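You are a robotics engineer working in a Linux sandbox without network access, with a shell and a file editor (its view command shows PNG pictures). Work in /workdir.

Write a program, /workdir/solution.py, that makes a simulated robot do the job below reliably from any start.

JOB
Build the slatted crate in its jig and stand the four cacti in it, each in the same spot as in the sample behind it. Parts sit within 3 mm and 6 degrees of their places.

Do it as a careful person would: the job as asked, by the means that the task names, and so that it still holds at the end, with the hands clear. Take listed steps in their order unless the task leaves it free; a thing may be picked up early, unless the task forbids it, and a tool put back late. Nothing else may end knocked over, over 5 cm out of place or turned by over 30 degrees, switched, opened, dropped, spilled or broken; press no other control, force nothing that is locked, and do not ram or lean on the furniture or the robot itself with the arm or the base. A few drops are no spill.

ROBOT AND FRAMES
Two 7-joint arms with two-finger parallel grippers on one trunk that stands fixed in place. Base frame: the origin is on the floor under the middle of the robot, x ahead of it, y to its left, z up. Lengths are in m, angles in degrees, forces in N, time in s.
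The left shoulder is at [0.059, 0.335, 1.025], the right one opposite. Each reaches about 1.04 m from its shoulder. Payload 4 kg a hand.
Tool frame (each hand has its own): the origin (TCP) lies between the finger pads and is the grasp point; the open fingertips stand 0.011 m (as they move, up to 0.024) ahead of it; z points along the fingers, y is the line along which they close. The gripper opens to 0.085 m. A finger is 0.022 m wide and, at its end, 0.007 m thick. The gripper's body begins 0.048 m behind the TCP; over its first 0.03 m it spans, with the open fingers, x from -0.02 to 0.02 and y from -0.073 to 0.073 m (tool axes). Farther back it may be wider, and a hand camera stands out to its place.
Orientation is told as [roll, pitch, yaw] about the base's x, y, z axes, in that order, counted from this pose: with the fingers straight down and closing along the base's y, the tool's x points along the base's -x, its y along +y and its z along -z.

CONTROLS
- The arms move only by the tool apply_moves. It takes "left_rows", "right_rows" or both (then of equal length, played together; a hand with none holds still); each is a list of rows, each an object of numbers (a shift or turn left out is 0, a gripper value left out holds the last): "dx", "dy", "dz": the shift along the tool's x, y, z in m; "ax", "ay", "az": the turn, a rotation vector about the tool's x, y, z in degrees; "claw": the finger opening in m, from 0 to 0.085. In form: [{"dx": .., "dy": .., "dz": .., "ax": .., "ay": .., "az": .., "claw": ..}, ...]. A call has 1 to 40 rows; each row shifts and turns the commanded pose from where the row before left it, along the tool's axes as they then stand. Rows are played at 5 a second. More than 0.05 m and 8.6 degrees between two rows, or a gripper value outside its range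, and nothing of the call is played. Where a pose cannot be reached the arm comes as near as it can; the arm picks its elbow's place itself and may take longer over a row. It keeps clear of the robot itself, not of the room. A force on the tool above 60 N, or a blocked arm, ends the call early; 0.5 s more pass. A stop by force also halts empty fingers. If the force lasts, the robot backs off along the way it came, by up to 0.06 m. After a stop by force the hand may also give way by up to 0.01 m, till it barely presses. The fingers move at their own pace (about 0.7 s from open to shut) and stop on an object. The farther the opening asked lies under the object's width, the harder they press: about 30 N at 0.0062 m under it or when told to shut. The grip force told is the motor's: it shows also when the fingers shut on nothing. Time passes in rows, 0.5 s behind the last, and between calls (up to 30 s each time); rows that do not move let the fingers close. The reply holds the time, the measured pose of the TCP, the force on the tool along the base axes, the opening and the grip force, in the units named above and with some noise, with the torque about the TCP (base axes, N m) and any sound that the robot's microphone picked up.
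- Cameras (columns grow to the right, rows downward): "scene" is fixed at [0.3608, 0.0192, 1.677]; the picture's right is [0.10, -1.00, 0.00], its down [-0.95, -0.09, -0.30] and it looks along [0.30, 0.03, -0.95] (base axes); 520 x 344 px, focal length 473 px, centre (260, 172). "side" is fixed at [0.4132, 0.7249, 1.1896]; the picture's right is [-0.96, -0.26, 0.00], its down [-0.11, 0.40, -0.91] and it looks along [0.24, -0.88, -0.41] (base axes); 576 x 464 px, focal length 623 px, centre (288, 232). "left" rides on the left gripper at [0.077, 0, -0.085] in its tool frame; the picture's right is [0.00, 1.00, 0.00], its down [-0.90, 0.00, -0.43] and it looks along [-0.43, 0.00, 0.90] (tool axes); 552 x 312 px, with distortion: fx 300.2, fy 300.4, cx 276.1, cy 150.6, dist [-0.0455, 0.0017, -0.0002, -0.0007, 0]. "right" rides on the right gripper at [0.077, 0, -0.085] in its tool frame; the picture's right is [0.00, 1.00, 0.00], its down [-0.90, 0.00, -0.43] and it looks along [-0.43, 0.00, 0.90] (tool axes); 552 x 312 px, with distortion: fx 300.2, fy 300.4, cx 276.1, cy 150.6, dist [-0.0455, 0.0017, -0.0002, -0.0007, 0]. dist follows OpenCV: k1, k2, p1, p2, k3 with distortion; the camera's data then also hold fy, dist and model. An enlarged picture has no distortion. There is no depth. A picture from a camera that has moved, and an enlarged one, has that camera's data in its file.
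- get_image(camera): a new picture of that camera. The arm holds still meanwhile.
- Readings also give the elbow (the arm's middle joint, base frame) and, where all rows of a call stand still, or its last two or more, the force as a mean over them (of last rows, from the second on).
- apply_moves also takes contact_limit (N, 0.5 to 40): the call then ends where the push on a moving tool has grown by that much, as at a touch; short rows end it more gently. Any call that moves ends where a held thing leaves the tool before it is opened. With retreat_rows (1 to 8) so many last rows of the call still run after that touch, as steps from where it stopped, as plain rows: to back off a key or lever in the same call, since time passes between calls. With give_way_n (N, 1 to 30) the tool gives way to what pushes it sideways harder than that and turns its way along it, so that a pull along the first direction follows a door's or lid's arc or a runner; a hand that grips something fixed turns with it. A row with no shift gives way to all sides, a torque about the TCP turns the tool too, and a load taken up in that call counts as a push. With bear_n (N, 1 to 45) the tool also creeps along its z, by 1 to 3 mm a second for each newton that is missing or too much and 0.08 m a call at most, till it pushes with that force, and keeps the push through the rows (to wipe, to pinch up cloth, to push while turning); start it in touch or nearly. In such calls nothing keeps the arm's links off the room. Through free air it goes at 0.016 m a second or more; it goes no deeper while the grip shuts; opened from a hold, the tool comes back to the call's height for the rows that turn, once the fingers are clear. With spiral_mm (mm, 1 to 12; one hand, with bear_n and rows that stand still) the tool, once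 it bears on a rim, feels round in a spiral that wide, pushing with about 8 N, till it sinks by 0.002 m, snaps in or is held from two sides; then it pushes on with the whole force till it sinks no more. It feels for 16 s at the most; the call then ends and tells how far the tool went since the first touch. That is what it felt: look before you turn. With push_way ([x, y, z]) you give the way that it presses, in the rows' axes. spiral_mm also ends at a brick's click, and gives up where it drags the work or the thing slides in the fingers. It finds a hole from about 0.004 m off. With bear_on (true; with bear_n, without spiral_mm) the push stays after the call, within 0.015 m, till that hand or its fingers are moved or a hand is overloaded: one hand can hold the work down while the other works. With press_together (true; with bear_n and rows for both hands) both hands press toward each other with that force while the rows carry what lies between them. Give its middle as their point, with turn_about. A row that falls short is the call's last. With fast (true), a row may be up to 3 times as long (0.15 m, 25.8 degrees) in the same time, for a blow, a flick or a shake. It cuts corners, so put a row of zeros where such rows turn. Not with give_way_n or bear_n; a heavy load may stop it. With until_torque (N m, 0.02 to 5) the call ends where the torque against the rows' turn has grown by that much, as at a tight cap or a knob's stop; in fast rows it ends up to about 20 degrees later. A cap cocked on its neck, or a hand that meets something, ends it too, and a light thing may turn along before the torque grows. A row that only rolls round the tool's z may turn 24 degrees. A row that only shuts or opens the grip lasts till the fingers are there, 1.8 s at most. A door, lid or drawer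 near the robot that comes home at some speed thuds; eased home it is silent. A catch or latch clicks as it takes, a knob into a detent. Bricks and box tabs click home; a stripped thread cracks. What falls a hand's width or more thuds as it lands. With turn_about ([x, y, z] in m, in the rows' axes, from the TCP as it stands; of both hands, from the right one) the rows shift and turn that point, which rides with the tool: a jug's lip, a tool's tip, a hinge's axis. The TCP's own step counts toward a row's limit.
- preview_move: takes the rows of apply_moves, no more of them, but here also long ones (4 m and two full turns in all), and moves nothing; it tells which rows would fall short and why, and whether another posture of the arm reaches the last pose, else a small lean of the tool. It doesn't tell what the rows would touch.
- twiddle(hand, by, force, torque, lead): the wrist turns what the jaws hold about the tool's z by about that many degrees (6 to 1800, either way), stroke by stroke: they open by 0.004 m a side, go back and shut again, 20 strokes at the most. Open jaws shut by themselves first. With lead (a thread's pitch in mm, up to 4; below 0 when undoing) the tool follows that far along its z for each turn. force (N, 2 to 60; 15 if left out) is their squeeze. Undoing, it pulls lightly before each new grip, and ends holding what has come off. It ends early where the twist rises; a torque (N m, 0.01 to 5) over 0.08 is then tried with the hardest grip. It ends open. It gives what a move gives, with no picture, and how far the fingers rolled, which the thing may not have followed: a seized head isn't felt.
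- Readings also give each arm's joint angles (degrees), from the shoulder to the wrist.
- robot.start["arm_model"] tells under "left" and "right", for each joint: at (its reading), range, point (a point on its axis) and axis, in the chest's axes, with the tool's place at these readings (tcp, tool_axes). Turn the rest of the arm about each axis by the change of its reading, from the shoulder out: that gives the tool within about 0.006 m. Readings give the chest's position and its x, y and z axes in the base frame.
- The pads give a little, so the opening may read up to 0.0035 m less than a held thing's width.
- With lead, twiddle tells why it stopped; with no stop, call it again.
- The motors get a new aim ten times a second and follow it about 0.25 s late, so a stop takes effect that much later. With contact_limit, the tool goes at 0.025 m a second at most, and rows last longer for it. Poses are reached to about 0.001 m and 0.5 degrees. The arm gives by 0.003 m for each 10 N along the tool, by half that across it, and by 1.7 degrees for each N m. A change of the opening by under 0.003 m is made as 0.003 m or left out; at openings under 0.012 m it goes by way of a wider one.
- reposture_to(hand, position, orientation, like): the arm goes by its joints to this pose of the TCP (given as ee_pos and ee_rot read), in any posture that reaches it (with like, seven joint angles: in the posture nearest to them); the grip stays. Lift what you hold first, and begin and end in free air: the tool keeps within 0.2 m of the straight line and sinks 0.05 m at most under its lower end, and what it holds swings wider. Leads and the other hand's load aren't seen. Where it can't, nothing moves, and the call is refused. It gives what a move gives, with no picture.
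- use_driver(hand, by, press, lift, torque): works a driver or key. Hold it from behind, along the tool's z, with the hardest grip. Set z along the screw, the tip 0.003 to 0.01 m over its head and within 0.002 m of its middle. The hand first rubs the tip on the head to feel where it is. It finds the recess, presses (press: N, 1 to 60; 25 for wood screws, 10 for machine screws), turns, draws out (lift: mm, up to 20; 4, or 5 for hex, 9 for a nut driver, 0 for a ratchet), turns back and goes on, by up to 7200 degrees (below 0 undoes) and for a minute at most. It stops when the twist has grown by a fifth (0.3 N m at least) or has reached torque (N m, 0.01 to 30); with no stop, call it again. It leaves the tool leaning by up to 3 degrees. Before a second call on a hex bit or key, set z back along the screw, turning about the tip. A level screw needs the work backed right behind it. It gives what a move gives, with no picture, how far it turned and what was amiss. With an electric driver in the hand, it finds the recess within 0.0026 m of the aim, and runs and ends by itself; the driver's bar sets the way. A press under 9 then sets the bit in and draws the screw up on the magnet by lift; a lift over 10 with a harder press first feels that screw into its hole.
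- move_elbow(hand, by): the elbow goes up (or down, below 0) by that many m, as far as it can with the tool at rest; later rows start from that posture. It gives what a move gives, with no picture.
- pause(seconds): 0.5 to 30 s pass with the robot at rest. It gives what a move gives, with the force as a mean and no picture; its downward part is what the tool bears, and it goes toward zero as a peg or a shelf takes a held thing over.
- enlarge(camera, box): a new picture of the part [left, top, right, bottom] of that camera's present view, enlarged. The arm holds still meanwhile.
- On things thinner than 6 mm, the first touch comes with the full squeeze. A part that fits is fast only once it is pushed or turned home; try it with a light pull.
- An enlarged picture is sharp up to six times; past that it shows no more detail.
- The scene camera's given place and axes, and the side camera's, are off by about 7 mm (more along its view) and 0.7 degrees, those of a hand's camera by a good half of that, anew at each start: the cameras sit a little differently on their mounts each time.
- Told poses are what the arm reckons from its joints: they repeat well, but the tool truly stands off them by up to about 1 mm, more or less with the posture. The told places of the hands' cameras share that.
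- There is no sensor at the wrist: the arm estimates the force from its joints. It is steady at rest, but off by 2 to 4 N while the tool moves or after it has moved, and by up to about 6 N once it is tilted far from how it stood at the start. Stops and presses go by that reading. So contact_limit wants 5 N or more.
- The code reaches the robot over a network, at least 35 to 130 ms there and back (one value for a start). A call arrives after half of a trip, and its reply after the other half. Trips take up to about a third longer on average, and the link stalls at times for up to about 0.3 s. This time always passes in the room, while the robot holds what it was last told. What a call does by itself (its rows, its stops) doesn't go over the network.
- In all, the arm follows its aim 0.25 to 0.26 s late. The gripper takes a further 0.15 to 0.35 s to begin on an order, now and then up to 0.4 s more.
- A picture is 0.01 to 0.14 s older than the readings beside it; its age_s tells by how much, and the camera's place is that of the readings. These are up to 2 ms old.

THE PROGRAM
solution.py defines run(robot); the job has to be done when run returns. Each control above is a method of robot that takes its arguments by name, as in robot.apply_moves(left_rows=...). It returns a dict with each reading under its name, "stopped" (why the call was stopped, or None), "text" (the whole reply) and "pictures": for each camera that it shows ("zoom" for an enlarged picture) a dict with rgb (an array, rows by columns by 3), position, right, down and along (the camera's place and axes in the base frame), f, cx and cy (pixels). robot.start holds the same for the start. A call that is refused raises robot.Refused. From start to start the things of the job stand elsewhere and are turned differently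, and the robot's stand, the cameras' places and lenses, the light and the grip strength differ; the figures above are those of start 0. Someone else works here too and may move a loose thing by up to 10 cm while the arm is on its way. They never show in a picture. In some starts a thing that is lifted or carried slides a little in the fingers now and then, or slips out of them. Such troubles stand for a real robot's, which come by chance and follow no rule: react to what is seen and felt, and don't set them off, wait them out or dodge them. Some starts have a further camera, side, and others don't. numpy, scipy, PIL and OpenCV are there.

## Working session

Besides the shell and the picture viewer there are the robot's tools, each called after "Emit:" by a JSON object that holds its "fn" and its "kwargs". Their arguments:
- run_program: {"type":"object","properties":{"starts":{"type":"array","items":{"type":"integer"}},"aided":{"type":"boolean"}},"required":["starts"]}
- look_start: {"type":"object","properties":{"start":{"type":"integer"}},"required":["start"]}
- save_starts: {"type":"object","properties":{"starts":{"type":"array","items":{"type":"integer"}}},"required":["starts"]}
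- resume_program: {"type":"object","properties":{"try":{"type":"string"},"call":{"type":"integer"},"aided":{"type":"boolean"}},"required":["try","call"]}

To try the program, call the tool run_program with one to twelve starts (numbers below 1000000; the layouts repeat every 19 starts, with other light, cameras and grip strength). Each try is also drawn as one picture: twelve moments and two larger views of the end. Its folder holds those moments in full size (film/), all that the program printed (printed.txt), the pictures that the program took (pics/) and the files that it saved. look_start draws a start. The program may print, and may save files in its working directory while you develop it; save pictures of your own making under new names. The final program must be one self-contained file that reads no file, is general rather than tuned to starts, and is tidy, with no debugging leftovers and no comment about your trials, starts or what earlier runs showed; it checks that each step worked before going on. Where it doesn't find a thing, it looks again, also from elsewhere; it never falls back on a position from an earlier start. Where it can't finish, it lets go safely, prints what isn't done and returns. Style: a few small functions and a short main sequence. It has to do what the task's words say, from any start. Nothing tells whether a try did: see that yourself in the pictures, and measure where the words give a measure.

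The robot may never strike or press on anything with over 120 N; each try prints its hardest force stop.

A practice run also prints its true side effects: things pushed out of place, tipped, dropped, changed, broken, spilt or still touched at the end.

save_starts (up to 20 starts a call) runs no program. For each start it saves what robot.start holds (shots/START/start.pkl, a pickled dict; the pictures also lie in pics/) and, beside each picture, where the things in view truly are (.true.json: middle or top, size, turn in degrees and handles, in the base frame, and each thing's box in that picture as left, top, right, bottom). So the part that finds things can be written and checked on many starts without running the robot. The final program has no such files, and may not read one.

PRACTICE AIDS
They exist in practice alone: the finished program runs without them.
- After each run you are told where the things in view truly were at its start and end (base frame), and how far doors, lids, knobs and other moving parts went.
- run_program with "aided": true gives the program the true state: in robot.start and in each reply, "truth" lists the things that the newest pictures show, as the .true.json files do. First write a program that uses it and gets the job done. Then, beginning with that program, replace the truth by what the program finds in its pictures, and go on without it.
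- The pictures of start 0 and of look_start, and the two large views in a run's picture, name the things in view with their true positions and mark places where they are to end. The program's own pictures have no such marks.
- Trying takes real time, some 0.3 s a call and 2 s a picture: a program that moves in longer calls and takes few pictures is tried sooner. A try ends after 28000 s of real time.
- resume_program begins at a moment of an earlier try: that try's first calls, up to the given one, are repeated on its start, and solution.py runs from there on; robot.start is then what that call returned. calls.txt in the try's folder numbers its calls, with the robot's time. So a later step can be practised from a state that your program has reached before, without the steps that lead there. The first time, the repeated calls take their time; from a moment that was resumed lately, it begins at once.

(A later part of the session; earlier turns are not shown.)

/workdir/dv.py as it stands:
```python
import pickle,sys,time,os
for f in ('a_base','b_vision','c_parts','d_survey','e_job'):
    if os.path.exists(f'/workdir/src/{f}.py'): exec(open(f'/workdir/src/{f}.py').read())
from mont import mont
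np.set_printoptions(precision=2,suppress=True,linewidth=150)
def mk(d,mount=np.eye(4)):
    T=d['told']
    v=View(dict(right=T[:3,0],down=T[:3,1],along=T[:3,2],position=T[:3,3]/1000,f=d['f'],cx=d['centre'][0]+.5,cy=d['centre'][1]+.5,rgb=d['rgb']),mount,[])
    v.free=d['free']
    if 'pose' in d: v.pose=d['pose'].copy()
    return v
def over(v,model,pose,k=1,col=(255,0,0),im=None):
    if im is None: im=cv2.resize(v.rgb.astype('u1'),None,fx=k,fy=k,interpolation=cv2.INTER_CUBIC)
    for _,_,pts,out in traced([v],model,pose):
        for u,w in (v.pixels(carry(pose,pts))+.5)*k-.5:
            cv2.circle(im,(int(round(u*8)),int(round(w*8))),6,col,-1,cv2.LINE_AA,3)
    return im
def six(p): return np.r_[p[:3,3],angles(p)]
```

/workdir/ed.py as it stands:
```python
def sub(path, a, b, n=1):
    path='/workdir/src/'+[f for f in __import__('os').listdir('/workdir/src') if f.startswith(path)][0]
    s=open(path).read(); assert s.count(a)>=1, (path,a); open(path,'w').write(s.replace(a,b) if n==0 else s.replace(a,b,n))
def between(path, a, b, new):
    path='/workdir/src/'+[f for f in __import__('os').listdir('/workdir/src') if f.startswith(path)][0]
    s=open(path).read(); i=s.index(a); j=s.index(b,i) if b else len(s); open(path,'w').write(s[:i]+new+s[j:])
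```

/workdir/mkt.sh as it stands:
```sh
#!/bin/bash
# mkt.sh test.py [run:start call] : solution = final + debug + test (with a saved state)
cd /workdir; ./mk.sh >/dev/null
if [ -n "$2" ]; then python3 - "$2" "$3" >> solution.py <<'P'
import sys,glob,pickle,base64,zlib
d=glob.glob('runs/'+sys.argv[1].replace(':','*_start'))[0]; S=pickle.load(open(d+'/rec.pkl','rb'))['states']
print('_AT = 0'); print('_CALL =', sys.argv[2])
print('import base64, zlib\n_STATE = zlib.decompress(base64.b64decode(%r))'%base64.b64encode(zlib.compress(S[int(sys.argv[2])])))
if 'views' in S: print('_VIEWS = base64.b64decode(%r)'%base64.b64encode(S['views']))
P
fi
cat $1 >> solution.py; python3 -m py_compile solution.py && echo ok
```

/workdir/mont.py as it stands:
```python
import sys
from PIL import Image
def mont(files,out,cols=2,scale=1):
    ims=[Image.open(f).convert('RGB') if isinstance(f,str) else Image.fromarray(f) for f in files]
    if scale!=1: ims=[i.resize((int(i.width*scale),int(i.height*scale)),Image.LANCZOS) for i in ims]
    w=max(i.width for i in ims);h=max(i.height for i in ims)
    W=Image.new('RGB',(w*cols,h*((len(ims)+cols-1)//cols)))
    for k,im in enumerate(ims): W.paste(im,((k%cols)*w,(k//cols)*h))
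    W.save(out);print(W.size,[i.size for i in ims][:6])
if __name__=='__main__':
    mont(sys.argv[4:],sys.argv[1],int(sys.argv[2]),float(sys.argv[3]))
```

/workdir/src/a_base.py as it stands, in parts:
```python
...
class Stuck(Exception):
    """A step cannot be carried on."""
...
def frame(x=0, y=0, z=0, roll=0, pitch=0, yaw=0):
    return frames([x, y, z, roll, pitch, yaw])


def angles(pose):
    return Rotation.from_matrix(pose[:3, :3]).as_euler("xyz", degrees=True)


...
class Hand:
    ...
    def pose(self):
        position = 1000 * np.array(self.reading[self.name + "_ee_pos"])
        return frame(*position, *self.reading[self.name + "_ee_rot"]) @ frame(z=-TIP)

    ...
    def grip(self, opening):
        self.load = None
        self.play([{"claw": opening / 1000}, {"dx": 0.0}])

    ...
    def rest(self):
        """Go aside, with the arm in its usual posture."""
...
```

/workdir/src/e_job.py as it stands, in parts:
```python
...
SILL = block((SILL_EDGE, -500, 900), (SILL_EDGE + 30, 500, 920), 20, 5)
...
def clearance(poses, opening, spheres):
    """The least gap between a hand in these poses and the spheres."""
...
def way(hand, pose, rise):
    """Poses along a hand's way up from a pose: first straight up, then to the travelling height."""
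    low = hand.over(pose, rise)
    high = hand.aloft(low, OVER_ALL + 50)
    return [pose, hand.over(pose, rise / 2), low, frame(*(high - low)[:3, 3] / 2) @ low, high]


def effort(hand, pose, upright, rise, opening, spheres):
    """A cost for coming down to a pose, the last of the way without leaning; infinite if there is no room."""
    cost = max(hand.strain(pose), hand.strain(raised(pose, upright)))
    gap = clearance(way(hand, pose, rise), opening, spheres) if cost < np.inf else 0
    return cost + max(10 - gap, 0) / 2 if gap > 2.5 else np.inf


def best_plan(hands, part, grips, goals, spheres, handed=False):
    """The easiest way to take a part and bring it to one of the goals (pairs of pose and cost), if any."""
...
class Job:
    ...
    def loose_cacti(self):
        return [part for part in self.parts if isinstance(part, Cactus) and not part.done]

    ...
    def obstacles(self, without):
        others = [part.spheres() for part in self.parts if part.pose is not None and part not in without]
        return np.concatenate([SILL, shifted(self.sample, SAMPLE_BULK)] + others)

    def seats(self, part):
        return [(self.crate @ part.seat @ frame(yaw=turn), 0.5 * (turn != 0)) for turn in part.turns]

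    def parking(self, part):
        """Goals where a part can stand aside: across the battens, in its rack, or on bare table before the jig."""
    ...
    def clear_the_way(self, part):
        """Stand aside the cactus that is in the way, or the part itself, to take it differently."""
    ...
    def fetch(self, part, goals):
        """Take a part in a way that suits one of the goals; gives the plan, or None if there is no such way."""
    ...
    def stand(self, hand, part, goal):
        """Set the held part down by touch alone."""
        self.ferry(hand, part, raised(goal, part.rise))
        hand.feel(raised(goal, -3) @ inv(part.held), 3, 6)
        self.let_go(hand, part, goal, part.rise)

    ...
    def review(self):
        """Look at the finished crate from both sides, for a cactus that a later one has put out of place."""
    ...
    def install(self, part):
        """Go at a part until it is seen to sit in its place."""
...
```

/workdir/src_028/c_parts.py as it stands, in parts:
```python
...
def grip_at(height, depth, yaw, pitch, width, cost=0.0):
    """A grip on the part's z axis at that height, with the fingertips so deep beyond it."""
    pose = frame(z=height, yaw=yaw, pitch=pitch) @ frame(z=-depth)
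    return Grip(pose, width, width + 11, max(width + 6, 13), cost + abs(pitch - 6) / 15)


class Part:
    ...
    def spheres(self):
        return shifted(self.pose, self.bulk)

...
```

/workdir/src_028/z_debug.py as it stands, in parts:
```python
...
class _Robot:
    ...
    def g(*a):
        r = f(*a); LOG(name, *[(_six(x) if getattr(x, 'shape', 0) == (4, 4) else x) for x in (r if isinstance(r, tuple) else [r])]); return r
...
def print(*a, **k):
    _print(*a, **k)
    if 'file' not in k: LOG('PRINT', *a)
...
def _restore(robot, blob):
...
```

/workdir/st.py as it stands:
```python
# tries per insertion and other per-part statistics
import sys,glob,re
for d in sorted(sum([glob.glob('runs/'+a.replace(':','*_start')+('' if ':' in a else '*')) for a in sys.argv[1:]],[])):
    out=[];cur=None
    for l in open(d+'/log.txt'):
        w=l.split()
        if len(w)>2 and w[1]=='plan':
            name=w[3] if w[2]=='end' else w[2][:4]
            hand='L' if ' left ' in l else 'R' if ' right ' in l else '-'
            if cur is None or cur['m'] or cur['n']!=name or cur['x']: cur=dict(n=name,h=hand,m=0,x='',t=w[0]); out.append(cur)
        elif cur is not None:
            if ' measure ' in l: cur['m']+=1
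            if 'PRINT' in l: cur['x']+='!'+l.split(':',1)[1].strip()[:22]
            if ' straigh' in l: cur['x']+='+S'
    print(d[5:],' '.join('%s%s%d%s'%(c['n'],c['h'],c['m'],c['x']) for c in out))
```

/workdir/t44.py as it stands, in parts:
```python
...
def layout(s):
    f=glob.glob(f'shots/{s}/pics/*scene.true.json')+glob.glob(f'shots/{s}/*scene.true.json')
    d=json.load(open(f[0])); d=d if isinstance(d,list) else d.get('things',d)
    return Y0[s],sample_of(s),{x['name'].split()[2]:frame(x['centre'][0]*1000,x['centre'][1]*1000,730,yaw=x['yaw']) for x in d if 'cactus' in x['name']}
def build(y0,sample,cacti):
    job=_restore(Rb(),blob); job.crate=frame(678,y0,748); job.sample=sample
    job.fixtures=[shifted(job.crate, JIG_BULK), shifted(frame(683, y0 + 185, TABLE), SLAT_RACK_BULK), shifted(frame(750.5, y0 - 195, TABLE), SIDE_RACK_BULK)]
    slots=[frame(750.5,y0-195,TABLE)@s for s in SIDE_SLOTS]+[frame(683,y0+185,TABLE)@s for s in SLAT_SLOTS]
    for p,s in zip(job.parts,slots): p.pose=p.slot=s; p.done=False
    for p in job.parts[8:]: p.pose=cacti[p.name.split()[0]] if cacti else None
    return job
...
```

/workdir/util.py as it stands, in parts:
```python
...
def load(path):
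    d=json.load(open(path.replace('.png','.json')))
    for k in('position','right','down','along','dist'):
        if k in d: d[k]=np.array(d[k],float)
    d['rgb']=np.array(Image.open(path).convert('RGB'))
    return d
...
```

```bash
cd /workdir && ls tests; cat > tests/rest.py <<'E'
def _run(robot):
    job = _restore(robot, _STATE)
    for part in job.parts:
        if not part.done: job.install(part)
    job.review()
    print([p.done for p in job.parts])
    for h in job.hands: h.rest()
E
./mkt.sh tests/rest.py 028:15 484; (python3 t44.py r 1 40 > /tmp/a 2>&1 &)
```

```text
drops.py
hook.py
spiral.py
survey.py
t.py
ok
```

Emit:
{"fn": "resume_program", "kwargs": {"try": "028_start15", "call": 484, "aided": true}}

```text
start 15: the program ran to its end; ended at 1126 s after 152 calls; force stops 0; side effects: none; picture: runs/030_start15/film.png
truly, at the start (base frame, m): slatted crate side middle [0.726, -0.185, 0.769], turned -90.0 degrees; slatted crate side middle [0.774, -0.185, 0.769], turned -90.0 degrees; eared end slat middle [0.626, 0.231, 0.744], turned -90.0 degrees; eared end slat middle [0.626, 0.195, 0.744], turned -90.0 degrees; eared end slat middle [0.626, 0.159, 0.744], turned -90.0 degrees; eared end slat middle [0.74, 0.231, 0.744], turned -90.0 degrees; eared end slat middle [0.74, 0.195, 0.744], turned -90.0 degrees; eared end slat middle [0.74, 0.159, 0.744], turned -90.0 degrees; big potted barrel cactus middle [0.928, -0.159, 0.76], turned -101.0 degrees; big potted cluster cactus middle [0.513, 0.076, 0.77], turned -86.0 degrees; big potted saguaro cactus middle [0.623, -0.14, 0.777], turned 108.0 degrees; big potted column cactus middle [0.749, -0.29, 0.772], turned 38.0 degrees; dresser cornice middle [0.537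, 0.4, 0.739], turned -90.0 degrees; dresser shelf middle [0.601, 0.385, 0.748], turned -90.0 degrees; dresser shelf middle [0.659, 0.385, 0.748], turned -90.0 degrees; plate rack middle [0.74, 0.385, 0.787], turned -90.0 degrees
truly, at the end (base frame, m): slatted crate side middle [0.633, 0.01, 0.773], turned 90.0 degrees; slatted crate side middle [0.721, 0.01, 0.773], turned -90.0 degrees; eared end slat middle [0.678, -0.047, 0.795], turned -90.0 degrees; eared end slat middle [0.678, -0.047, 0.776], turned -90.0 degrees; eared end slat middle [0.678, -0.047, 0.757], turned -90.0 degrees; eared end slat middle [0.678, 0.069, 0.795], turned -90.0 degrees; eared end slat middle [0.677, 0.068, 0.776], turned -90.0 degrees; eared end slat middle [0.677, 0.068, 0.757], turned -90.0 degrees; big potted barrel cactus middle [0.659, 0.032, 0.769], turned -147.0 degrees; big potted cluster cactus middle [0.66, -0.012, 0.779], turned -115.0 degrees; big potted saguaro cactus middle [0.695, 0.033, 0.786], turned 148.0 degrees; big potted column cactus middle [0.695, -0.013, 0.781], turned -1.0 degrees; dresser cornice middle [0.537, 0.4, 0.739], turned -90.0 degrees; dresser shelf middle [0.601, 0.385, 0.748], turned -90.0 degrees; dresser shelf middle [0.659, 0.385, 0.748], turned -90.0 degrees; plate rack middle [0.74, 0.385, 0.787], turned -90.0 degrees
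[np.True_, np.True_, np.True_, np.True_, np.True_, np.True_, np.True_, np.True_, np.True_, np.True_, np.True_, np.True_]
```

```bash
cd /workdir; cat /tmp/a; python3 st.py 030; grep -v "marks\|lean" runs/030_start15/log.txt | cut -c1-220 | head -50
```

```text
0 -40 [ 896.4 -108.4   32.3] ok 1
1 10 [886.   64.6 -25.2] ok 2
2 10 [835.6  15.   -8.6] ok 1
3 -40 [888.6 -71.5  34.2] ok 1
4 -90 [ 855.8 -177.   -30.1] ('FAIL', [('bar', 803, -35, 22), ('col', 940, -66, 122), ('clu', 541, 8, -136), ('sag', 506, -233, 21)], 'bar:r-157/24 STUCK column cactus') 0
5 -90 [ 874.1 -173.   -31.1] ('FAIL', [('bar', 841, -36, -92), ('col', 917, -33, 64), ('clu', 592, -285, 178), ('sag', 576, -200, 158)], 'bar:r-181/23 STUCK column cactus') 0
6 -90 [855.4 -78.6 -21.3] ('FAIL', [('bar', 879, -206, 44), ('col', 625, -267, -19), ('clu', 941, -317, -139), ('sag', 887, -369, -115)], 'bar:r-330/-31 col:r-154/8 STUCK cluster cactus') 0
7 10 [859.7 -17.5  15. ] ok 1
8 10 [856.4 -36.8  33.3] ok 2
9 10 [858.4 -76.2 -23.9] ok 0
10 10 [840.8  43.4 -14.4] ('FAIL', [('bar', 662, -198, 63), ('col', 905, -82, -76), ('clu', 899, -173, -5), ('sag', 604, -220, 125)], 'bar:r-176/7 STUCK column cactus') 0
11 60 [834.   67.5  -9.5] ok 2
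12 -90 [ 890.5 -129.9  -13.1] ok 1
13 -90 [898.  -43.  -25.4] ok 1
14 60 [859.6 -22.9 -18.4] ok 1
15 -90 [ 891.4 -129.9   -2.7] ok 0
16 60 [848.6  40.9   5.5] ok 1
17 60 [852.8   6.4  28.1] ('FAIL', [('bar', 924, -104, 75), ('col', 595, -110, 166), ('clu', 924, 140, -160), ('sag', 807, 111, 100)], 'STUCK barrel cactus') 0
18 10 [881.7  63.9 -19.5] ok 0
19 -90 [ 862.9 -150.   -17. ] ok 1
20 -90 [853.  -93.4  11. ] ('FAIL', [('bar', 571, -346, -53), ('col', 934, -203, 64), ('clu', 911, -354, -128), ('sag', 892, -252, 82)], 'bar:r-22/0 STUCK column cactus') 0
21 -90 [ 842.4 -109.2  -11.4] ('FAIL', [('bar', 937, -325, -161), ('col', 875, -379, 54), ('clu', 926, -248, -172), ('sag', 851, -237, -90)], 'STUCK barrel cactus') 0
22 10 [891.5  22.4   6.9] ok 1
23 10 [839.9 -56.2  29.2] ('FAIL', [('bar', 609, -124, 89), ('col', 906, -245, 22), ('clu', 912, 20, 107), ('sag', 830, 69, 89)], 'bar:l148/7 col:r-8/-32 STUCK cluster cactus') 0
24 10 [858.5  63.   27.2] ok 1
25 60 [838.6  90.3 -20.1] ok 1
26 -90 [833.2 -81.2 -32.2] ok 0
27 60 [889.4  -7.3 -32.5] ok 0
28 60 [866.8  96.5   1.8] ok 1
29 10 [834.  -77.8   6.7] ('FAIL', [('bar', 916, -279, 80), ('col', 563, -109, 107), ('clu', 933, -222, -95), ('sag', 821, 42, 65)], 'bar:r-9/-31 PARK bar:l89/0 col:r-177/7 STUCK cluster cactus') 1
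30 60 [859.   36.7 -19. ] ('FAIL', [('bar', 553, -26, -170), ('col', 918, -86, 165), ('clu', 848, 164, 119), ('sag', 577, -181, 78)], 'bar:l40/0 STUCK column cactus') 0
31 -90 [851.4 -96.2  -9.2] ok 0
32 60 [894.  118.6  18.2] ('FAIL', [('bar', 651, -194, -98), ('col', 571, -113, 172), ('clu', 935, -102, -158), ('sag', 800, 50, -150)], 'bar:r-202/7 col:l186/8 STUCK cluster cactus') 0
33 -90 [ 895.8 -111.   -27.1] ok 2
34 60 [880.8 114.9  -0.8] ok 1
35 60 [841.4  60.4 -29.7] ok 1
36 -40 [832.2 -54.2  28.7] ok 2
37 -90 [ 896.1 -167.1  -10.7] ok 0
38 -90 [ 845.2 -116.8   25.8] ok 1
39 -90 [ 881.3 -114.1  -30.9] ok 3
  781 state 484 barrel cactus
  781 plan barrel cactus None 1.5s
  781 plan barrel cactus None 1.5s
  781 plan barrel cactus 5.6 right [ -0.  -40.  -10.9] [  0. -40. -45.] 25 [528.7 -20.8 729.9] 1.5s
  805   L0 look_ov [490] barrel cactus d [-4.  -4.3  0.9  0.   0.  -0.3] 0.97 [ 928.4 -159.7  730.9    0.     0.     3.8] true [ 928. -159.  760.] top 789 yaw -101.0 tilt 0
  809   #492 apply r 8 [ 921.2 -158.   785.3] F [1.0, -0.5, -2.0] w 36.1 g 0.0   
  811   #493 apply r  [ 921.2 -158.   786.9] F [0.7, -0.7, 0.0] w 25.5 g 27.4   
  827 MOVED big potted barrel cactus [529. -20. 804.] [529. -21. 760.] tilt 1
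  827   #499 apply r 6 [524.  -16.  786.6] F [0.6, -0.7, 0.2] w 25.5 g 27.1 stopped in row 18 (right hand): the force on the tool changed by as much as was asked; the commanded pose now lies on the row's line, as far alo
  828   #500 apply r  [523.9 -16.  786.6] F [0.8, -0.6, -0.2] w 31.3 g 0.0   
  830 state 501 barrel cactus
  830 plan barrel cactus 3.2 left [  0.   0. 180.] [  0.    0.  174.4] 25 [660.7  33.4 738.9] 10.0s
  855   L1 look_ov [507] barrel cactus d [0.2 2.4 0.1 0.  0.  6.7] 0.83 [530.1 -18.8 730.    0.    0.  -23.3] true [529. -21. 760.] top 789 yaw -135.0 tilt 0
  859   #509 apply l 8 [530.6 -19.4 787.7] F [-1.4, 1.1, 0.1] w 36.1 g 0.1   
  861   #510 apply l  [530.6 -19.4 787.9] F [-1.5, 0.9, -0.1] w 25.3 g 27.6   
  881   L4 measure [519, 520] barrel cactus d [ 0.1 -1.3  1.   0.1  0.4  1.6] 0.84 [659.   32.6 815.3   0.1  -0.4 -34.2] true [659.  33. 844.] top 875 yaw -148.0 tilt 1
  881   L5 measure [519, 520] barrel cactus d [-1.8 -1.1  0.7 -0.2  7.6 -5. ] 0.79 [658.8  32.8 815.   -1.    2.2 -40.8] true [659.  33. 844.] top 875 yaw -148.0 tilt 1
  881   L6 measure [519, 520] barrel cactus d [ 3.5 -1.1  0.9 -0.2 -4.6 -0.1] 0.69 [659.4  32.5 815.3   2.9  -4.6 -36.1] true [659.  33. 844.] top 875 yaw -148.0 tilt 1
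  888   #522 apply l 7 [662.5  33.7 799. ] F [-0.6, -0.6, -1.0] w 25.3 g 27.8   
  890   #523 apply l 7 [662.8  33.5 796.4] F [-0.4, -0.4, 0.3] w 25.3 g 27.4 stopped in row 7 (left hand): the force on the tool changed by as much as was asked; the commanded pose now lies on the row's line, as far alon
  891   #524 apply l  [662.8  33.5 796.4] F [-0.3, -0.6, 0.1] w 30.8 g 0.1   
  894   L9 judge [526, 527] barrel cactus d [ 0.3 -0.9  1.  -0.1  0.2  2. ] 0.79 [660.4  32.4 740.   -0.1   0.2 -32. ] true [661.  32. 769.] top 798 yaw -147.0 tilt 0
  894 state 527 column cactus
  894 plan column cactus 0.5 right [  -0.     8.  -139.5] [   0.     8.  -172.6] 14.5 [696.1 -12.3 738.9] 2.0s
  911   L10 look_ov [533] column cactus d [-5.3 -2.6  0.1 -0.3 -0.1  4.9] 0.90 [ 748.2 -290.3  730.1   -0.3   -0.1    0.4] true [ 749. -290.  772.] top 813 yaw 38.0 tilt 0
  916   #535 apply r 8 [ 747.2 -291.   799.6] F [-0.4, -0.4, 1.3] w 25.5 g 0.0   
  917   #536 apply r  [ 747.3 -291.1  799.9] F [-0.3, -0.6, 1.6] w 15.2 g 18.6   
  939   L13 measure [546, 547] column cactus d [-0.2 -0.2  1.5  0.  -0.7 -5.5] 0.96 [695.7 -12.1 816.6  -0.6   0.3 -43. ] true [696. -12. 857.] top 899 yaw -1.0 tilt 0
  939   L14 measure [546, 547] column cactus d [-1.3 -0.2  0.8 -0.2  8.1  6.1] 0.90 [695.6 -12.3 815.9  -1.4   1.3 -31.4] true [696. -12. 857.] top 899 yaw -1.0 tilt 0
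  939   L15 measure [546, 547] column cactus d [ 1.1 -0.3  2.6 -0.1 -8.6  6.5] 0.95 [696.3 -11.9 817.7   0.9  -1.  -31. ] true [696. -12. 857.] top 899 yaw -1.0 tilt 0
  946   #549 apply r 7 [694.  -12.6 810.5] F [0.0, -0.7, 1.1] w 14.7 g 18.9   
  948   #550 apply r 7 [694.6 -12.7 808.6] F [0.3, -0.6, 1.3] w 14.7 g 18.7 stopped in row 8 (right hand): the force on the tool changed by as much as was asked; the commanded pose now lies on the row's line, as far alon
  950   #551 apply r  [694.6 -12.7 808.6] F [0.6, -0.4, 0.7] w 20.7 g 0.1   
  952   L18 judge [553, 554] column cactus d [-0.3 -0.1  2.2 -1.1  0.8 -2.5] 0.83 [695.9 -12.2 741.1  -1.1   0.8 -45.6] true [696. -13. 781.] top 822 yaw -1.0 tilt 0
  952 state 554 cluster cactus
  952 plan cluster cactus 2.2 left [ -0.    8.  213.1] [  0.    8.  183.8] 19 [661.1 -12.6 738.9] 1.9s
  968   L19 look_ov [560] cluster cactus d [ 2.4 -1.6  0.  -0.  -0.3  1.2] 0.96 [513.8  77.2 730.   -0.   -0.3 -82.7] true [513.  76. 770.] top 809 yaw -86.0 tilt 0
  973   #562 apply l 8 [512.1  76.1 791.2] F [-0.5, -1.0, 0.2] w 29.9 g 0.0   
  975   #563 apply l  [512.1  76.1 791.4] F [-0.5, -1.0, 0.1] w 18.4 g 23.6   
  995   L22 measure [572, 573] cluster cactus d [ 0.1 -0.3  1.2  0.1 -1.2  0. ] 0.92 [ 659.2  -13.7  815.6   -1.    -0.7 -113.2] true [659. -14. 854.] top 894 yaw -116.0 tilt 0
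  995   L23 measure [572, 573] cluster cactus d [-0.  -0.4  1.2  0.3  8.5 -3.9] 0.90 [ 659.   -13.6  815.7   -1.2   -1.  -117.1] true [659. -14. 854.] top 894 yaw -116.0 tilt 0
  995   L24 measure [572, 573] cluster cactus d [ 1.9 -0.3  1.  -0.1 -8.6 -1.2] 0.84 [ 659.5  -13.5  815.5    1.2    0.6 -114.4] true [659. -14. 854.] top 894 yaw -116.0 tilt 0
 1002   #575 apply l 7 [660.  -11.4 801.9] F [-0.5, 0.4, 0.5] w 18.4 g 22.7   
 1004   #576 apply l 7 [660.3 -11.2 800.3] F [-1.0, -1.2, 0.4] w 18.4 g 23.1 stopped in row 7 (left hand): the force on the tool changed by as much as was asked; the commanded pose now lies on the row's line, as far alon
 1005   #577 apply l  [660.  -11.  800.2] F [-0.5, 0.6, -0.1] w 25.3 g 0.1   
 1008   L27 judge [579, 580] cluster cactus d [ 0.  -0.6 -0.7 -0.1 -0.5  0.2] 0.65 [ 660.6  -12.4  738.3   -0.1   -0.5 -113. ] true [661. -12. 779.] top 818 yaw -115.0 tilt 0
 1008 state 580 saguaro cactus
 1008 plan saguaro cactus 0.9 left [ -0.   8. 120.] [ -0.    8.  158.7] 12.5 [695.7  33.7 738.9] 0.9s
 1025   L28 look_ov [586] saguaro cactus d [ 2.9 -1.3  0.1 -0.2 -0.1 -2.2] 0.68 [ 624.3 -138.2  730.1   -0.2   -0.1  -71.3] true [ 623. -140.  777.] top 823 yaw 108.0 tilt 0
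 1029   #588 apply l 8 [ 623.1 -135.9  807.6] F [-0.5, -0.7, 0.7] w 25.3 g 0.0   Traceback (most recent call last):
  File "/workdir/st.py", line 13, in <module>
    if 'PRINT' in l: cur['x']+='!'+l.split(':',1)[1].strip()[:22]
                                   ~~~~~~~~~~~~~~^^^
IndexError: list index out of range
```

View /workdir/runs/030_start15/film.png

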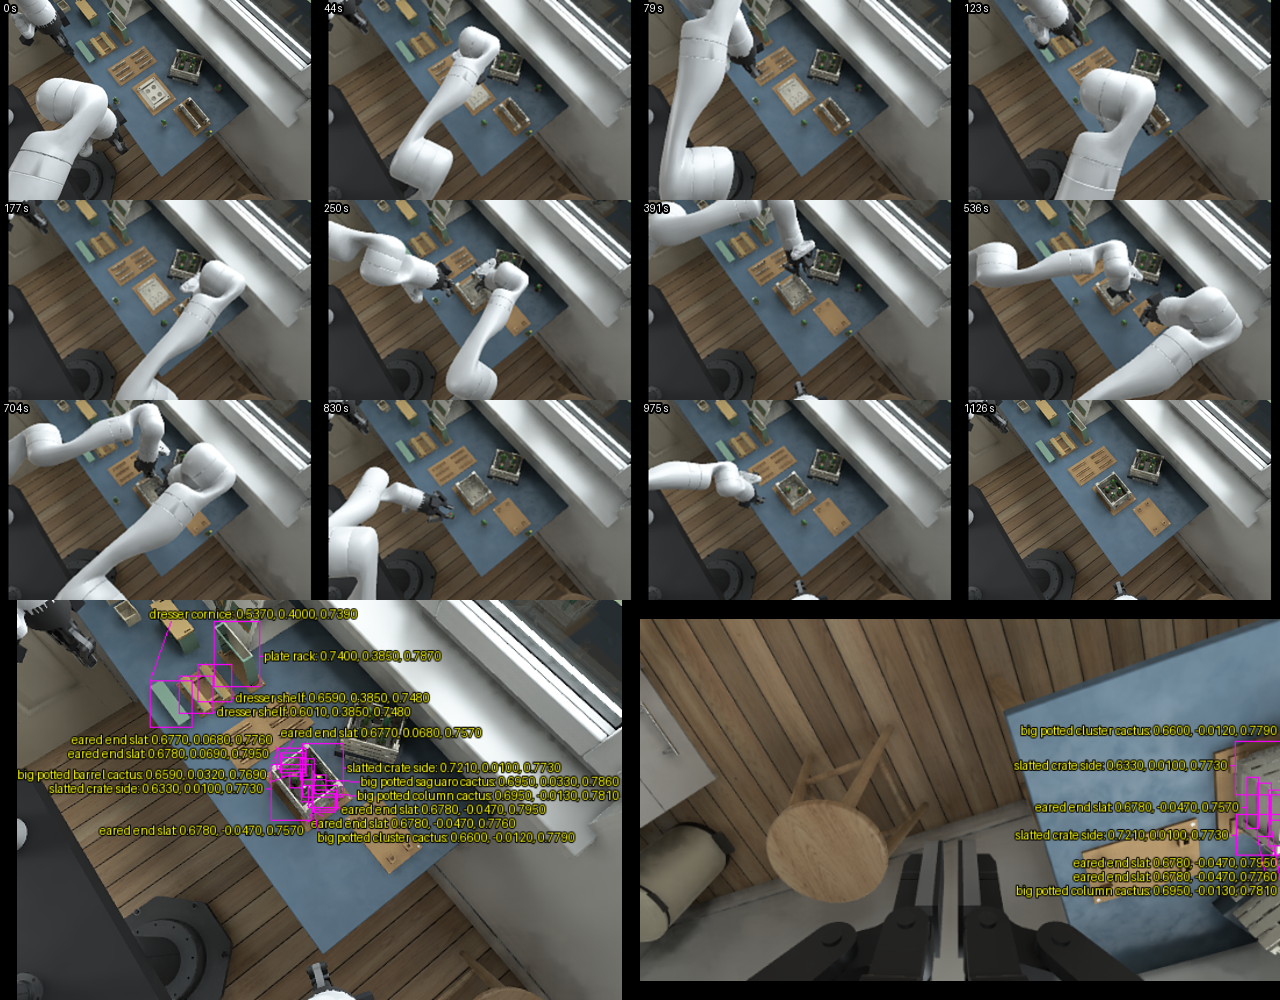

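```bash
cd /workdir && cat > t45.py <<'E'
# map of places from which each cactus can be taken at all (only the sill in the way)
from t44 import *
job=build(*layout(15))
mode=sys.argv[1]
for part in job.parts[8:]:
    k=part.kind
    if mode=='b': part.grips=part.grips+[grip_at(38,12,yaw,pitch,k.width,2) for yaw in k.turns for pitch in (-48,-44,-40,-36,36,40,44,48)]
    print(part.name)
    for y in (-360,-280,-200,-120,-60,0):
        row=''
        for x in range(880,961,10):
            part.pose=frame(x,y,730,yaw=20)
            gs=sorted(part.grips,key=lambda g:-abs(angles(g.pose)[1]))
            row+='#' if any(effort(job.hands[1],part.pose@g.pose,10,part.rise,g.wide,SILL)<np.inf for g in gs if abs(angles(g.pose)[1])>20) else '.'
        print('%5d'%y,row,end='  ')
    print()
E
python3 t45.py a > /tmp/a & python3 t45.py b > /tmp/b; wait; cat /tmp/a /tmp/b; python3 - <<'E'
import pickle
s=pickle.load(open('/workdir/shots/0/start.pkl','rb')); print(s['arm_model']['right']['range'])
E
```

```text
barrel cactus
 -360 #########   -280 #########   -200 #########   -120 #######.#    -60 ########.      0 #########  
column cactus
 -360 #########   -280 #########   -200 #########   -120 ######..#    -60 ########.      0 #########  
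cluster cactus
 -360 #########   -280 #########   -200 #########   -120 ######..#    -60 ########.      0 #########  
saguaro cactus
 -360 #########   -280 #########   -200 #########   -120 ######..#    -60 ########.      0 #########  
barrel cactus
 -360 #########   -280 #########   -200 #########   -120 #########    -60 #########      0 #########  
column cactus
 -360 #########   -280 #########   -200 #########   -120 #########    -60 #########      0 #########  
cluster cactus
 -360 #########   -280 #########   -200 #########   -120 ######..#    -60 ########.      0 #########  
saguaro cactus
 -360 #########   -280 #########   -200 #########   -120 ######..#    -60 ########.      0 #########  
[[-175.0, 175.0], [-126.0, 126.0], [-175.0, 175.0], [2.0, 145.0], [-175.0, 175.0], [-117.0, 117.0], [-175.0, 175.0]]
```

```bash
cd /workdir && python3 - <<'E'
from ed import *
between('e','    def clear_the_way(self, part):','    def fetch(self','''    def clear_the_way(self, part):
        """Stand aside the cactus that is in the way, or else the part itself, to take it differently."""
        cacti = [cactus for cactus in self.loose_cacti() if cactus.pose is not None]
        plans = (best_plan(self.hands, part, part.grips, goals, self.obstacles([part] + cacti))
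                 for goals in (self.seats(part), self.parking(part)))
        for wish in filter(None, plans):
            poses = way(wish.hand, part.pose @ wish.grip.pose, part.rise) + [wish.goal @ wish.grip.pose]
            gaps = {cactus: clearance(poses, wish.grip.wide, cactus.spheres()) for cactus in cacti} | {part: 3}
            for cactus in sorted(cacti, key=gaps.get):
                plan = self.fetch(cactus, self.parking(cactus)) if gaps[cactus] <= 3 else None
                if plan:
                    return self.stand(plan.hand, cactus, plan.goal)
        raise Stuck("there is no room to take it")

''')
E
python3 --version; sed -i "s/if 'PRINT' in l: cur/if 'PRINT' in l and ':' in l: cur/" st.py; python3 st.py 028; python3 st.py 027; (python3 t44.py r 1 33 > /tmp/a 2>&1 &)
```

```text
Python 3.13.15
028_start11 sideR9 sideR3 slatR6 slatL6 slatR6 sideL0 slatL6 slatL6 slatL6 barrR3 coluR3 clusR3 saguR3
028_start12 sideR3 sideR3 slatL9 slatL6 slatL6 slatL6 slatL6 slatL6 barrL3 coluR3 clusR3 saguR21
028_start13 sideR3 sideR3 slatL6 sideL0 slatL6 slatL18 sideL0 slatL30 slatL6 sideL0 slatL6 barrL3 coluR3 clusR3 saguR21
028_start15 sideR3 sideR3 slatL15!it has turned too far  slatL6 sideL0 slatL12 slatL15 slatL6 slatL6 slatL21!it has turned too far  slatL6 barr-0!there is no room to ta barr-0!there is no room to ta barr-0!there is no room to ta barr-0!there is no room to ta barr-0!there is no room to ta barr-0!there is no room to ta barr-0!there is no room to ta barr-0!there is no room to ta barr-0!there is no room to ta barr-0!there is no room to ta barr-0!there is no room to ta barr-0!there is no room to ta!barrel cactus, column 
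027_start10 sideR3 sideR6 slatL12 slatL6 slatL6 slatL6 slatL15 slatL6 barrL3!it cannot be seen in t barrL0!it is not where it was barrL6 coluR3 clusR6 saguR6
027_start16 sideR3 sideR12 slatL69 slatL6 slatL6 sideL0 slatL6 slatL6 slatL6 sideL0 barrL3 coluL3 clusL3 saguL6
027_start17 sideR6 sideR3 slatL6 slat-0 coluL0 slatL6 slatL6 slatL6 slatL6 slatL6 barrL3 coluR3 clusR12 saguR3
027_start4 sideR3 sideR3 slatR6 slatL6 slatR6 slatL6 slatL18 slatL6 barrR3 coluR3 clusR3 saguR3 clusR9
```

```bash
cd /workdir && cat lg.sh show.py; grep -v "marks\|lean" runs/028_start15/log.txt | sed -n '/state.*end slat/,$p' | cut -c1-200 | sed -n 1,75p
```

```text
#!/bin/bash
# lg.sh run:start t0 t1 : compact log
d=$(ls -d runs/${1%%:*}_start${1##*:}); grep -v "  fit" $d/log.txt | awk -v a=$2 -v b=$3 '$1>=a && $1<=b' | sed 's/stopped in row \([0-9]*\) ([a-z ]*): \(.\{0,22\}\).*/STOP\1 \2/; s/  */ /g; s/end slat/slat/; s/ cactus//; s/-0\. /0 /g; s/\b0\. /0 /g; s/\[ /[/g; s/ apply//' | cut -c1-170 | grep -v "${4:-L[0-9]* sight}"
import sys,pickle,glob,cv2,numpy as np
from PIL import Image
from mont import mont
d=glob.glob('runs/'+sys.argv[1].replace(':','*_start')+('' if ':' in sys.argv[1] else '*'))[0];R=pickle.load(open(d+'/rec.pkl','rb'))['rec']
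k=float(sys.argv[2]);cols=int(sys.argv[3]);ims=[]
Z=__import__("zoomidx").zooms(d)
def pic(i):
    im=np.array(Image.open(Z[i]).convert('RGB'));return cv2.resize(im,None,fx=k,fy=k,interpolation=cv2.INTER_CUBIC)
for a in sys.argv[4:]:
    if a[0]=='p': ims.append(pic(int(a[1:])));continue
    ids=[int(x) for x in a.split('+')]
    for v in R[ids[0]]['views']:
        im=pic(v['id'])
        for n,j in enumerate(ids):
          for i,px in R[j]['traces']:
            if i==v['id']:
                for u,w in(px+.5)*k-.5: cv2.circle(im,(int(u*8),int(w*8)),5,[(255,0,0),(0,80,255),(0,80,255)][n],-1,cv2.LINE_AA,3)
        ims.append(im)
mont(ims,'v/a.png',cols,1)
  255 state 173 end slat
  255 plan end slat 0.2 left [  0.    9.  180.3] [  0.    9.  180.5] 3 [678.9 -47.5 757.4] 0.1s
  271   L27 look_ov [179] end slat d [ 1.1  1.2  0.4 -0.   0.1  0.4] 0.99 [627.5 160.8 744.9  -0.    0.1   0.7] true [626. 159. 744.] top 754 yaw -90.0 tilt 0
  275   #181 apply l 8 [627.6 160.7 768.9] F [-0.4, -1.9, 0.4] w 14.0 g 0.1   
  276   #182 apply l  [627.4 159.3 769.3] F [-0.4, -3.4, -0.6] w 3.2 g 23.1   
  296   L30 measure [191, 192] end slat d [ 0.   0.7  3.1 -0.   0.3 -0. ] 0.58 [678.2 -49.3 826.1  -0.2  -0.1   0.1] true [677. -48. 823.] top 833 yaw -90.0 tilt 0
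  296   L31 measure [191, 192] end slat d [-0.4  0.8  2.5  0.   7.8 -0. ] 0.53 [678.2 -49.3 825.5  -0.2   2.3   0.1] true [677. -48. 823.] top 833 yaw -90.0 tilt 0
  296   L32 measure [191, 192] end slat d [-3.5  0.7 -2.2  0.   1.  -0. ] 0.38 [683.8 -49.3 820.5  -0.2 -10.9   0.1] true [677. -48. 823.] top 833 yaw -90.0 tilt 0
  300   #194 apply l 7 [680.9 -46.4 838.6] F [-0.3, -1.6, -0.7] w 2.8 g 22.6 stopped in row 6 (left hand): the force on the tool changed by as much as was asked; the commanded pose now lies on the row
  301   L35 measure [196, 197] end slat d [ 0.7  0.  -0.7 -0.   3.2  0. ] 0.52 [679.7 -46.9 823.3   0.1  -3.5   0.7] true [679. -46. 821.] top 834 yaw -89.0 tilt 4
  301   L36 measure [196, 197] end slat d [ 0.   0.2 -4.1  0.   4.8 -0. ] 0.32 [679.2 -47.  820.2   0.1   4.9   0.7] true [679. -46. 821.] top 834 yaw -89.0 tilt 4
  301   L37 measure [196, 197] end slat d [ 0.9  0.  -0.3  0.  -5.5  0. ] 0.48 [679.7 -46.9 823.7   0.1  -4.8   0.7] true [679. -46. 821.] top 834 yaw -89.0 tilt 4
  302   L40 measure [199, 200] end slat d [ 0.3 -0.   0.4  0.   1.3  0. ] 0.41 [679.  -47.4 822.5   0.1  -4.8   0.7] true [678. -47. 820.] top 833 yaw -89.0 tilt 4
  302   L41 measure [199, 200] end slat d [-0.8  0.1 -2.9  0.   3.6 -0. ] 0.37 [679.1 -47.6 819.6   0.1   2.9   0.7] true [678. -47. 820.] top 833 yaw -89.0 tilt 4
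  302   L42 measure [199, 200] end slat d [-3.9  0.  -3.2  0.  -2.8 -0. ] 0.34 [684.  -47.5 818.7   0.1 -10.7   0.7] true [678. -47. 820.] top 833 yaw -89.0 tilt 4
  307   #202 apply l 7 [682.1 -46.6 835.5] F [-1.2, -0.5, 5.8] w 2.8 g 22.9   
  309   L45 measure [205, 206] end slat d [ 0.6 -0.   0.8 -0.   7.   0. ] 0.51 [677.1 -47.1 823.6   0.   -6.8   0.2] true [678. -46. 822.] top 836 yaw -90.0 tilt 7
  309   L46 measure [205, 206] end slat d [-0.5  0.2 -6.6 -0.   6.   0. ] 0.34 [676.7 -47.3 816.7   0.    4.2   0.2] true [678. -46. 822.] top 836 yaw -90.0 tilt 7
  309   L47 measure [205, 206] end slat d [ 0.6 -0.   0.9 -0.  -2.6  0. ] 0.50 [677.1 -47.1 823.6   0.   -7.2   0.2] true [678. -46. 822.] top 836 yaw -90.0 tilt 7
  311   L50 measure [208, 209] end slat d [-1.4 -0.   0.2 -0.   0.2  0. ] 0.50 [678.6 -47.3 823.9  -0.1  -7.    0.7] true [678. -46. 822.] top 836 yaw -89.0 tilt 7
  311   L51 measure [208, 209] end slat d [-2.1  0.  -3.8 -0.   5.1  0. ] 0.33 [678.8 -47.4 820.2  -0.1  -2.    0.7] true [678. -46. 822.] top 836 yaw -89.0 tilt 7
  311   L52 measure [208, 209] end slat d [-5.5  0.7  5.5 -0.   0.3 -0. ] 0.43 [684.  -48.  829.   -0.1 -17.2   0.7] true [678. -46. 822.] top 836 yaw -89.0 tilt 7
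  311 PRINT end slat: it has turned too far in the fingers
  320   #213 apply l 6 [629.5 159.3 767.3] F [-0.4, 0.1, 1.4] w 3.2 g 22.8 stopped in row 12 (left hand): the force on the tool changed by as much as was asked; the commanded pose now lies on the row'
  322   #214 apply l  [629.5 159.3 767.3] F [-0.1, -0.1, 1.1] w 12.9 g 0.0   
  323 state 215 end slat
  323 plan end slat 0.2 left [  0.    9.  180.3] [  0.    9.  180.5] 3 [678.9 -47.5 757.4] 0.1s
  335   L53 look_ov [219] end slat d [-1.1  1.1  0.4  0.   0.1  0.8] 0.99 [625.3 160.7 744.9   0.    0.1   1.1] true [624. 159. 744.] top 754 yaw -90.0 tilt 0
  338   #221 apply l 8 [625.1 160.7 768.3] F [-0.1, -0.9, -1.0] w 12.9 g 0.1   
  340   #222 apply l  [625.1 159.4 768.5] F [0.0, -3.2, -1.5] w 3.2 g 23.2   
  360   L56 measure [231, 232] end slat d [ 0.1 -0.3  1.3 -0.  -0.5  0. ] 0.57 [677.  -48.3 824.2   0.1   0.7   0.5] true [678. -48. 823.] top 833 yaw -89.0 tilt 0
  360   L57 measure [231, 232] end slat d [-0.1 -0.3  0.8 -0.   8.   0. ] 0.57 [677.  -48.3 823.8   0.1   2.2   0.5] true [678. -48. 823.] top 833 yaw -89.0 tilt 0
  360   L58 measure [231, 232] end slat d [-4.9  0.1 -3.6  0.   1.1 -0. ] 0.38 [684.  -48.6 819.1   0.1 -10.9   0.5] true [678. -48. 823.] top 833 yaw -89.0 tilt 0
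  363   #234 apply l 7 [681.  -47.4 831.7] F [0.1, -1.8, 1.4] w 2.8 g 22.8   
  365   L61 measure [236, 237] end slat d [-0.   0.1  0.4 -0.   0.1  0. ] 0.55 [679.8 -48.3 823.9   0.2  -0.2   0.6] true [680. -47. 822.] top 832 yaw -89.0 tilt 0
  365   L62 measure [236, 237] end slat d [-0.6 -0.1 -1.8 -0.   4.8  0. ] 0.39 [679.5 -48.  822.    0.2   5.1   0.6] true [680. -47. 822.] top 832 yaw -89.0 tilt 0
  365   L63 measure [236, 237] end slat d [-2.9  0.  -5.1  0.   0.6 -0. ] 0.34 [684.2 -48.1 818.2   0.2 -10.7   0.6] true [680. -47. 822.] top 832 yaw -89.0 tilt 0
  370   #238 apply l 7 [680.7 -47.5 782.3] F [-1.3, -1.3, -1.2] w 2.8 g 23.1   
  371   #239 apply l 7 [680.4 -47.4 781.7] F [-1.9, -1.6, -0.4] w 2.8 g 22.8 stopped in row 6 (left hand): the force on the tool changed by as much as was asked; the commanded pose now lies on the row
  373   #240 apply l  [681.2 -46.4 781.5] F [0.2, -0.6, -0.3] w 12.9 g 0.1   
  375   L66 judge [242, 243] end slat d [ 0.6  0.5 -0.4  0.  -0.2  0.4] 0.69 [679.5 -47.  757.    0.   -0.2   0.9] true [680. -47. 758.] top 767 yaw -90.0 tilt 0
  375 plan side 1.3 left [-0.  20.  90.5] [-0.  20.  90.5] 3 [729.   11.  806.9] 0.1s
  396   #251 apply l 8 [730.8  16.3 807.3] F [-0.5, -1.0, -0.1] w 23.9 g 0.0   
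  398   #252 apply l  [730.4  16.2 807.4] F [-0.5, -1.0, 0.3] w 3.2 g 22.7   
  399   #253 apply l  [730.4  16.5 807.6] F [-1.0, -1.2, -1.1] w 12.9 g 0.0   
  406 state 259 end slat
  406 plan end slat 0.0 left [  0.    6.  180.3] [  0.    6.  180.5] 3 [677.9  68.5 757.4] 0.0s
  419   L74 look_ov [265] end slat d [1.1 0.4 0.4 0.  0.1 0.5] 0.99 [741.5 160.6 744.9   0.    0.1   0.8] true [740. 159. 744.] top 754 yaw -90.0 tilt 0
  422   #267 apply l 8 [741.6 161.  768.5] F [-0.7, -0.3, 0.0] w 12.9 g 0.2   
  424   #268 apply l  [742.1 159.6 769.2] F [-0.3, -1.7, 0.0] w 3.2 g 22.6   
  443   L77 measure [277, 278] end slat d [ 0.3  0.9  2.1 -0.  -0.4 -0. ] 0.73 [675.8  66.1 825.5   0.2   0.3   0. ] true [676.  68. 823.] top 833 yaw -90.0 tilt 0
  443   L78 measure [277, 278] end slat d [-0.4  1.  -0.4  0.   5.3 -0. ] 0.60 [675.7  65.9 823.2   0.2   4.6   0. ] true [676.  68. 823.] top 833 yaw -90.0 tilt 0
  443   L79 measure [277, 278] end slat d [ 1.7  0.9 -1.9 -0.  -3.2 -0. ] 0.48 [675.6  66.  821.4   0.2  -6.9   0. ] true [676.  68. 823.] top 833 yaw -90.0 tilt 0
  446   #280 apply l 7 [681.3  70.3 835.1] F [-1.8, 0.0, 4.7] w 2.8 g 22.9   
  448   L82 measure [283, 284] end slat d [ 0.7  0.5  2.  -0.   6.   0. ] 0.71 [677.   68.2 824.5   0.2  -6.3   0.8] true [678.  70. 821.] top 836 yaw -89.0 tilt 8
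  448   L83 measure [283, 284] end slat d [-0.4 -0.1 -5.  -0.   4.7  0. ] 0.39 [676.5  68.8 817.8   0.2   5.    0.8] true [678.  70. 821.] top 836 yaw -89.0 tilt 8
  448   L84 measure [283, 284] end slat d [ 0.8  0.5  1.2 -0.  -1.9 -0. ] 0.70 [677.2  68.3 823.5   0.2  -8.4   0.8] true [678.  70. 821.] top 836 yaw -89.0 tilt 8
  450   L87 measure [286, 287] end slat d [ 0.3  0.  -1.7 -0.   2.4  0. ] 0.64 [677.5  69.9 822.6  -0.2  -8.3   0.9] true [679.  71. 821.] top 836 yaw -89.0 tilt 8
  450   L88 measure [286, 287] end slat d [-1.   0.2 -6.4  0.   0.7 -0. ] 0.42 [677.5  69.7 818.4  -0.2   3.4   0.9] true [679.  71. 821.] top 836 yaw -89.0 tilt 8
  450   L89 measure [286, 287] end slat d [ 0.3 -0.  -1.7 -0.  -7.3 -0. ] 0.63 [677.6  69.9 822.5  -0.2  -8.6   0.9] true [679.  71. 821.] top 836 yaw -89.0 tilt 8
  456   #289 apply l 7 [683.7  69.8 831.6] F [-1.0, -0.3, -0.3] w 2.8 g 22.9   
  457   L92 measure [291, 292] end slat d [-0.1 -0.2 -0.1 -0.  -0.   0. ] 0.66 [677.6  68.2 823.1  -0.1   0.1   0.5] true [679.  70. 821.] top 831 yaw -89.0 tilt 1
  457   L93 measure [291, 292] end slat d [-0.6 -0.2 -2.3 -0.   5.3  0. ] 0.61 [677.5  68.2 821.1  -0.1   4.8   0.5] true [679.  70. 821.] top 831 yaw -89.0 tilt 1
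  457   L94 measure [291, 292] end slat d [ 0.8 -0.1 -2.4 -0.  -4.5 -0. ] 0.39 [677.5  68.2 820.5  -0.1  -5.4   0.5] true [679.  70. 821.] top 831 yaw -89.0 tilt 1
  462   #293 apply l 7 [682.9  69.  782.5] F [-0.3, -1.3, -0.2] w 2.8 g 23.5   
  464   #294 apply l 7 [682.9  69.1 781.2] F [-0.1, -2.3, 0.5] w 2.8 g 23.0 stopped in row 7 (left hand): the force on the tool changed by as much as was asked; the commanded pose now lies on the row'
  466   #295 apply l  [683.1  69.6 780.9] F [-0.7, -1.2, -0.8] w 12.9 g 0.0   
  468   L97 judge [297, 298] end slat d [ 1.1  0.1 -0.   0.   0.1  0.4] 0.72 [679.   68.6 757.4   0.    0.1   0.9] true [679.  69. 758.] top 767 yaw -90.0 tilt 0
  468 state 298 end slat
  468 plan end slat 0.2 left [  0.    9.  180.3] [  0.    9.  180.5] 3 [678.9 -47.5 776.4] 0.1s
  484   L102 look_ov [304] end slat d [0.9 1.2 0.5 0.  0.1 0.5] 0.99 [627.2 196.8 745.    0.    0.1   0.8] true [626. 195. 744.] top 754 yaw -90.0 tilt 0
  488   #306 apply l 8 [627.3 196.6 768.9] F [-1.7, -0.3, -1.1] w 12.9 g 0.1   
  489   #307 apply l  [627.6 195.6 769.2] F [-0.9, -2.1, -0.6] w 3.2 g 23.3   
  509   L105 measure [316, 317] end slat d [-0.1  0.   2.  -0.   0.3  0. ] 0.50 [679.5 -48.4 824.4  -0.2  -0.3   0.3] true [679. -47. 822.] top 832 yaw -90.0 tilt 0
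  509   L106 measure [316, 317] end slat d [-0.8 -0.   0.1 -0.   5.4 -0. ] 0.40 [679.3 -48.3 822.7  -0.2   4.5   0.3] true [679. -47. 822.] top 832 yaw -90.0 tilt 0
```

```bash
cd /workdir && python3 show.py 028:15 1.3 2 30 77 && cat /tmp/a | grep -c ok; grep FAIL /tmp/a
```

```text
(1436, 820) [(718, 410), (718, 410), (718, 410), (718, 410)]
0
```

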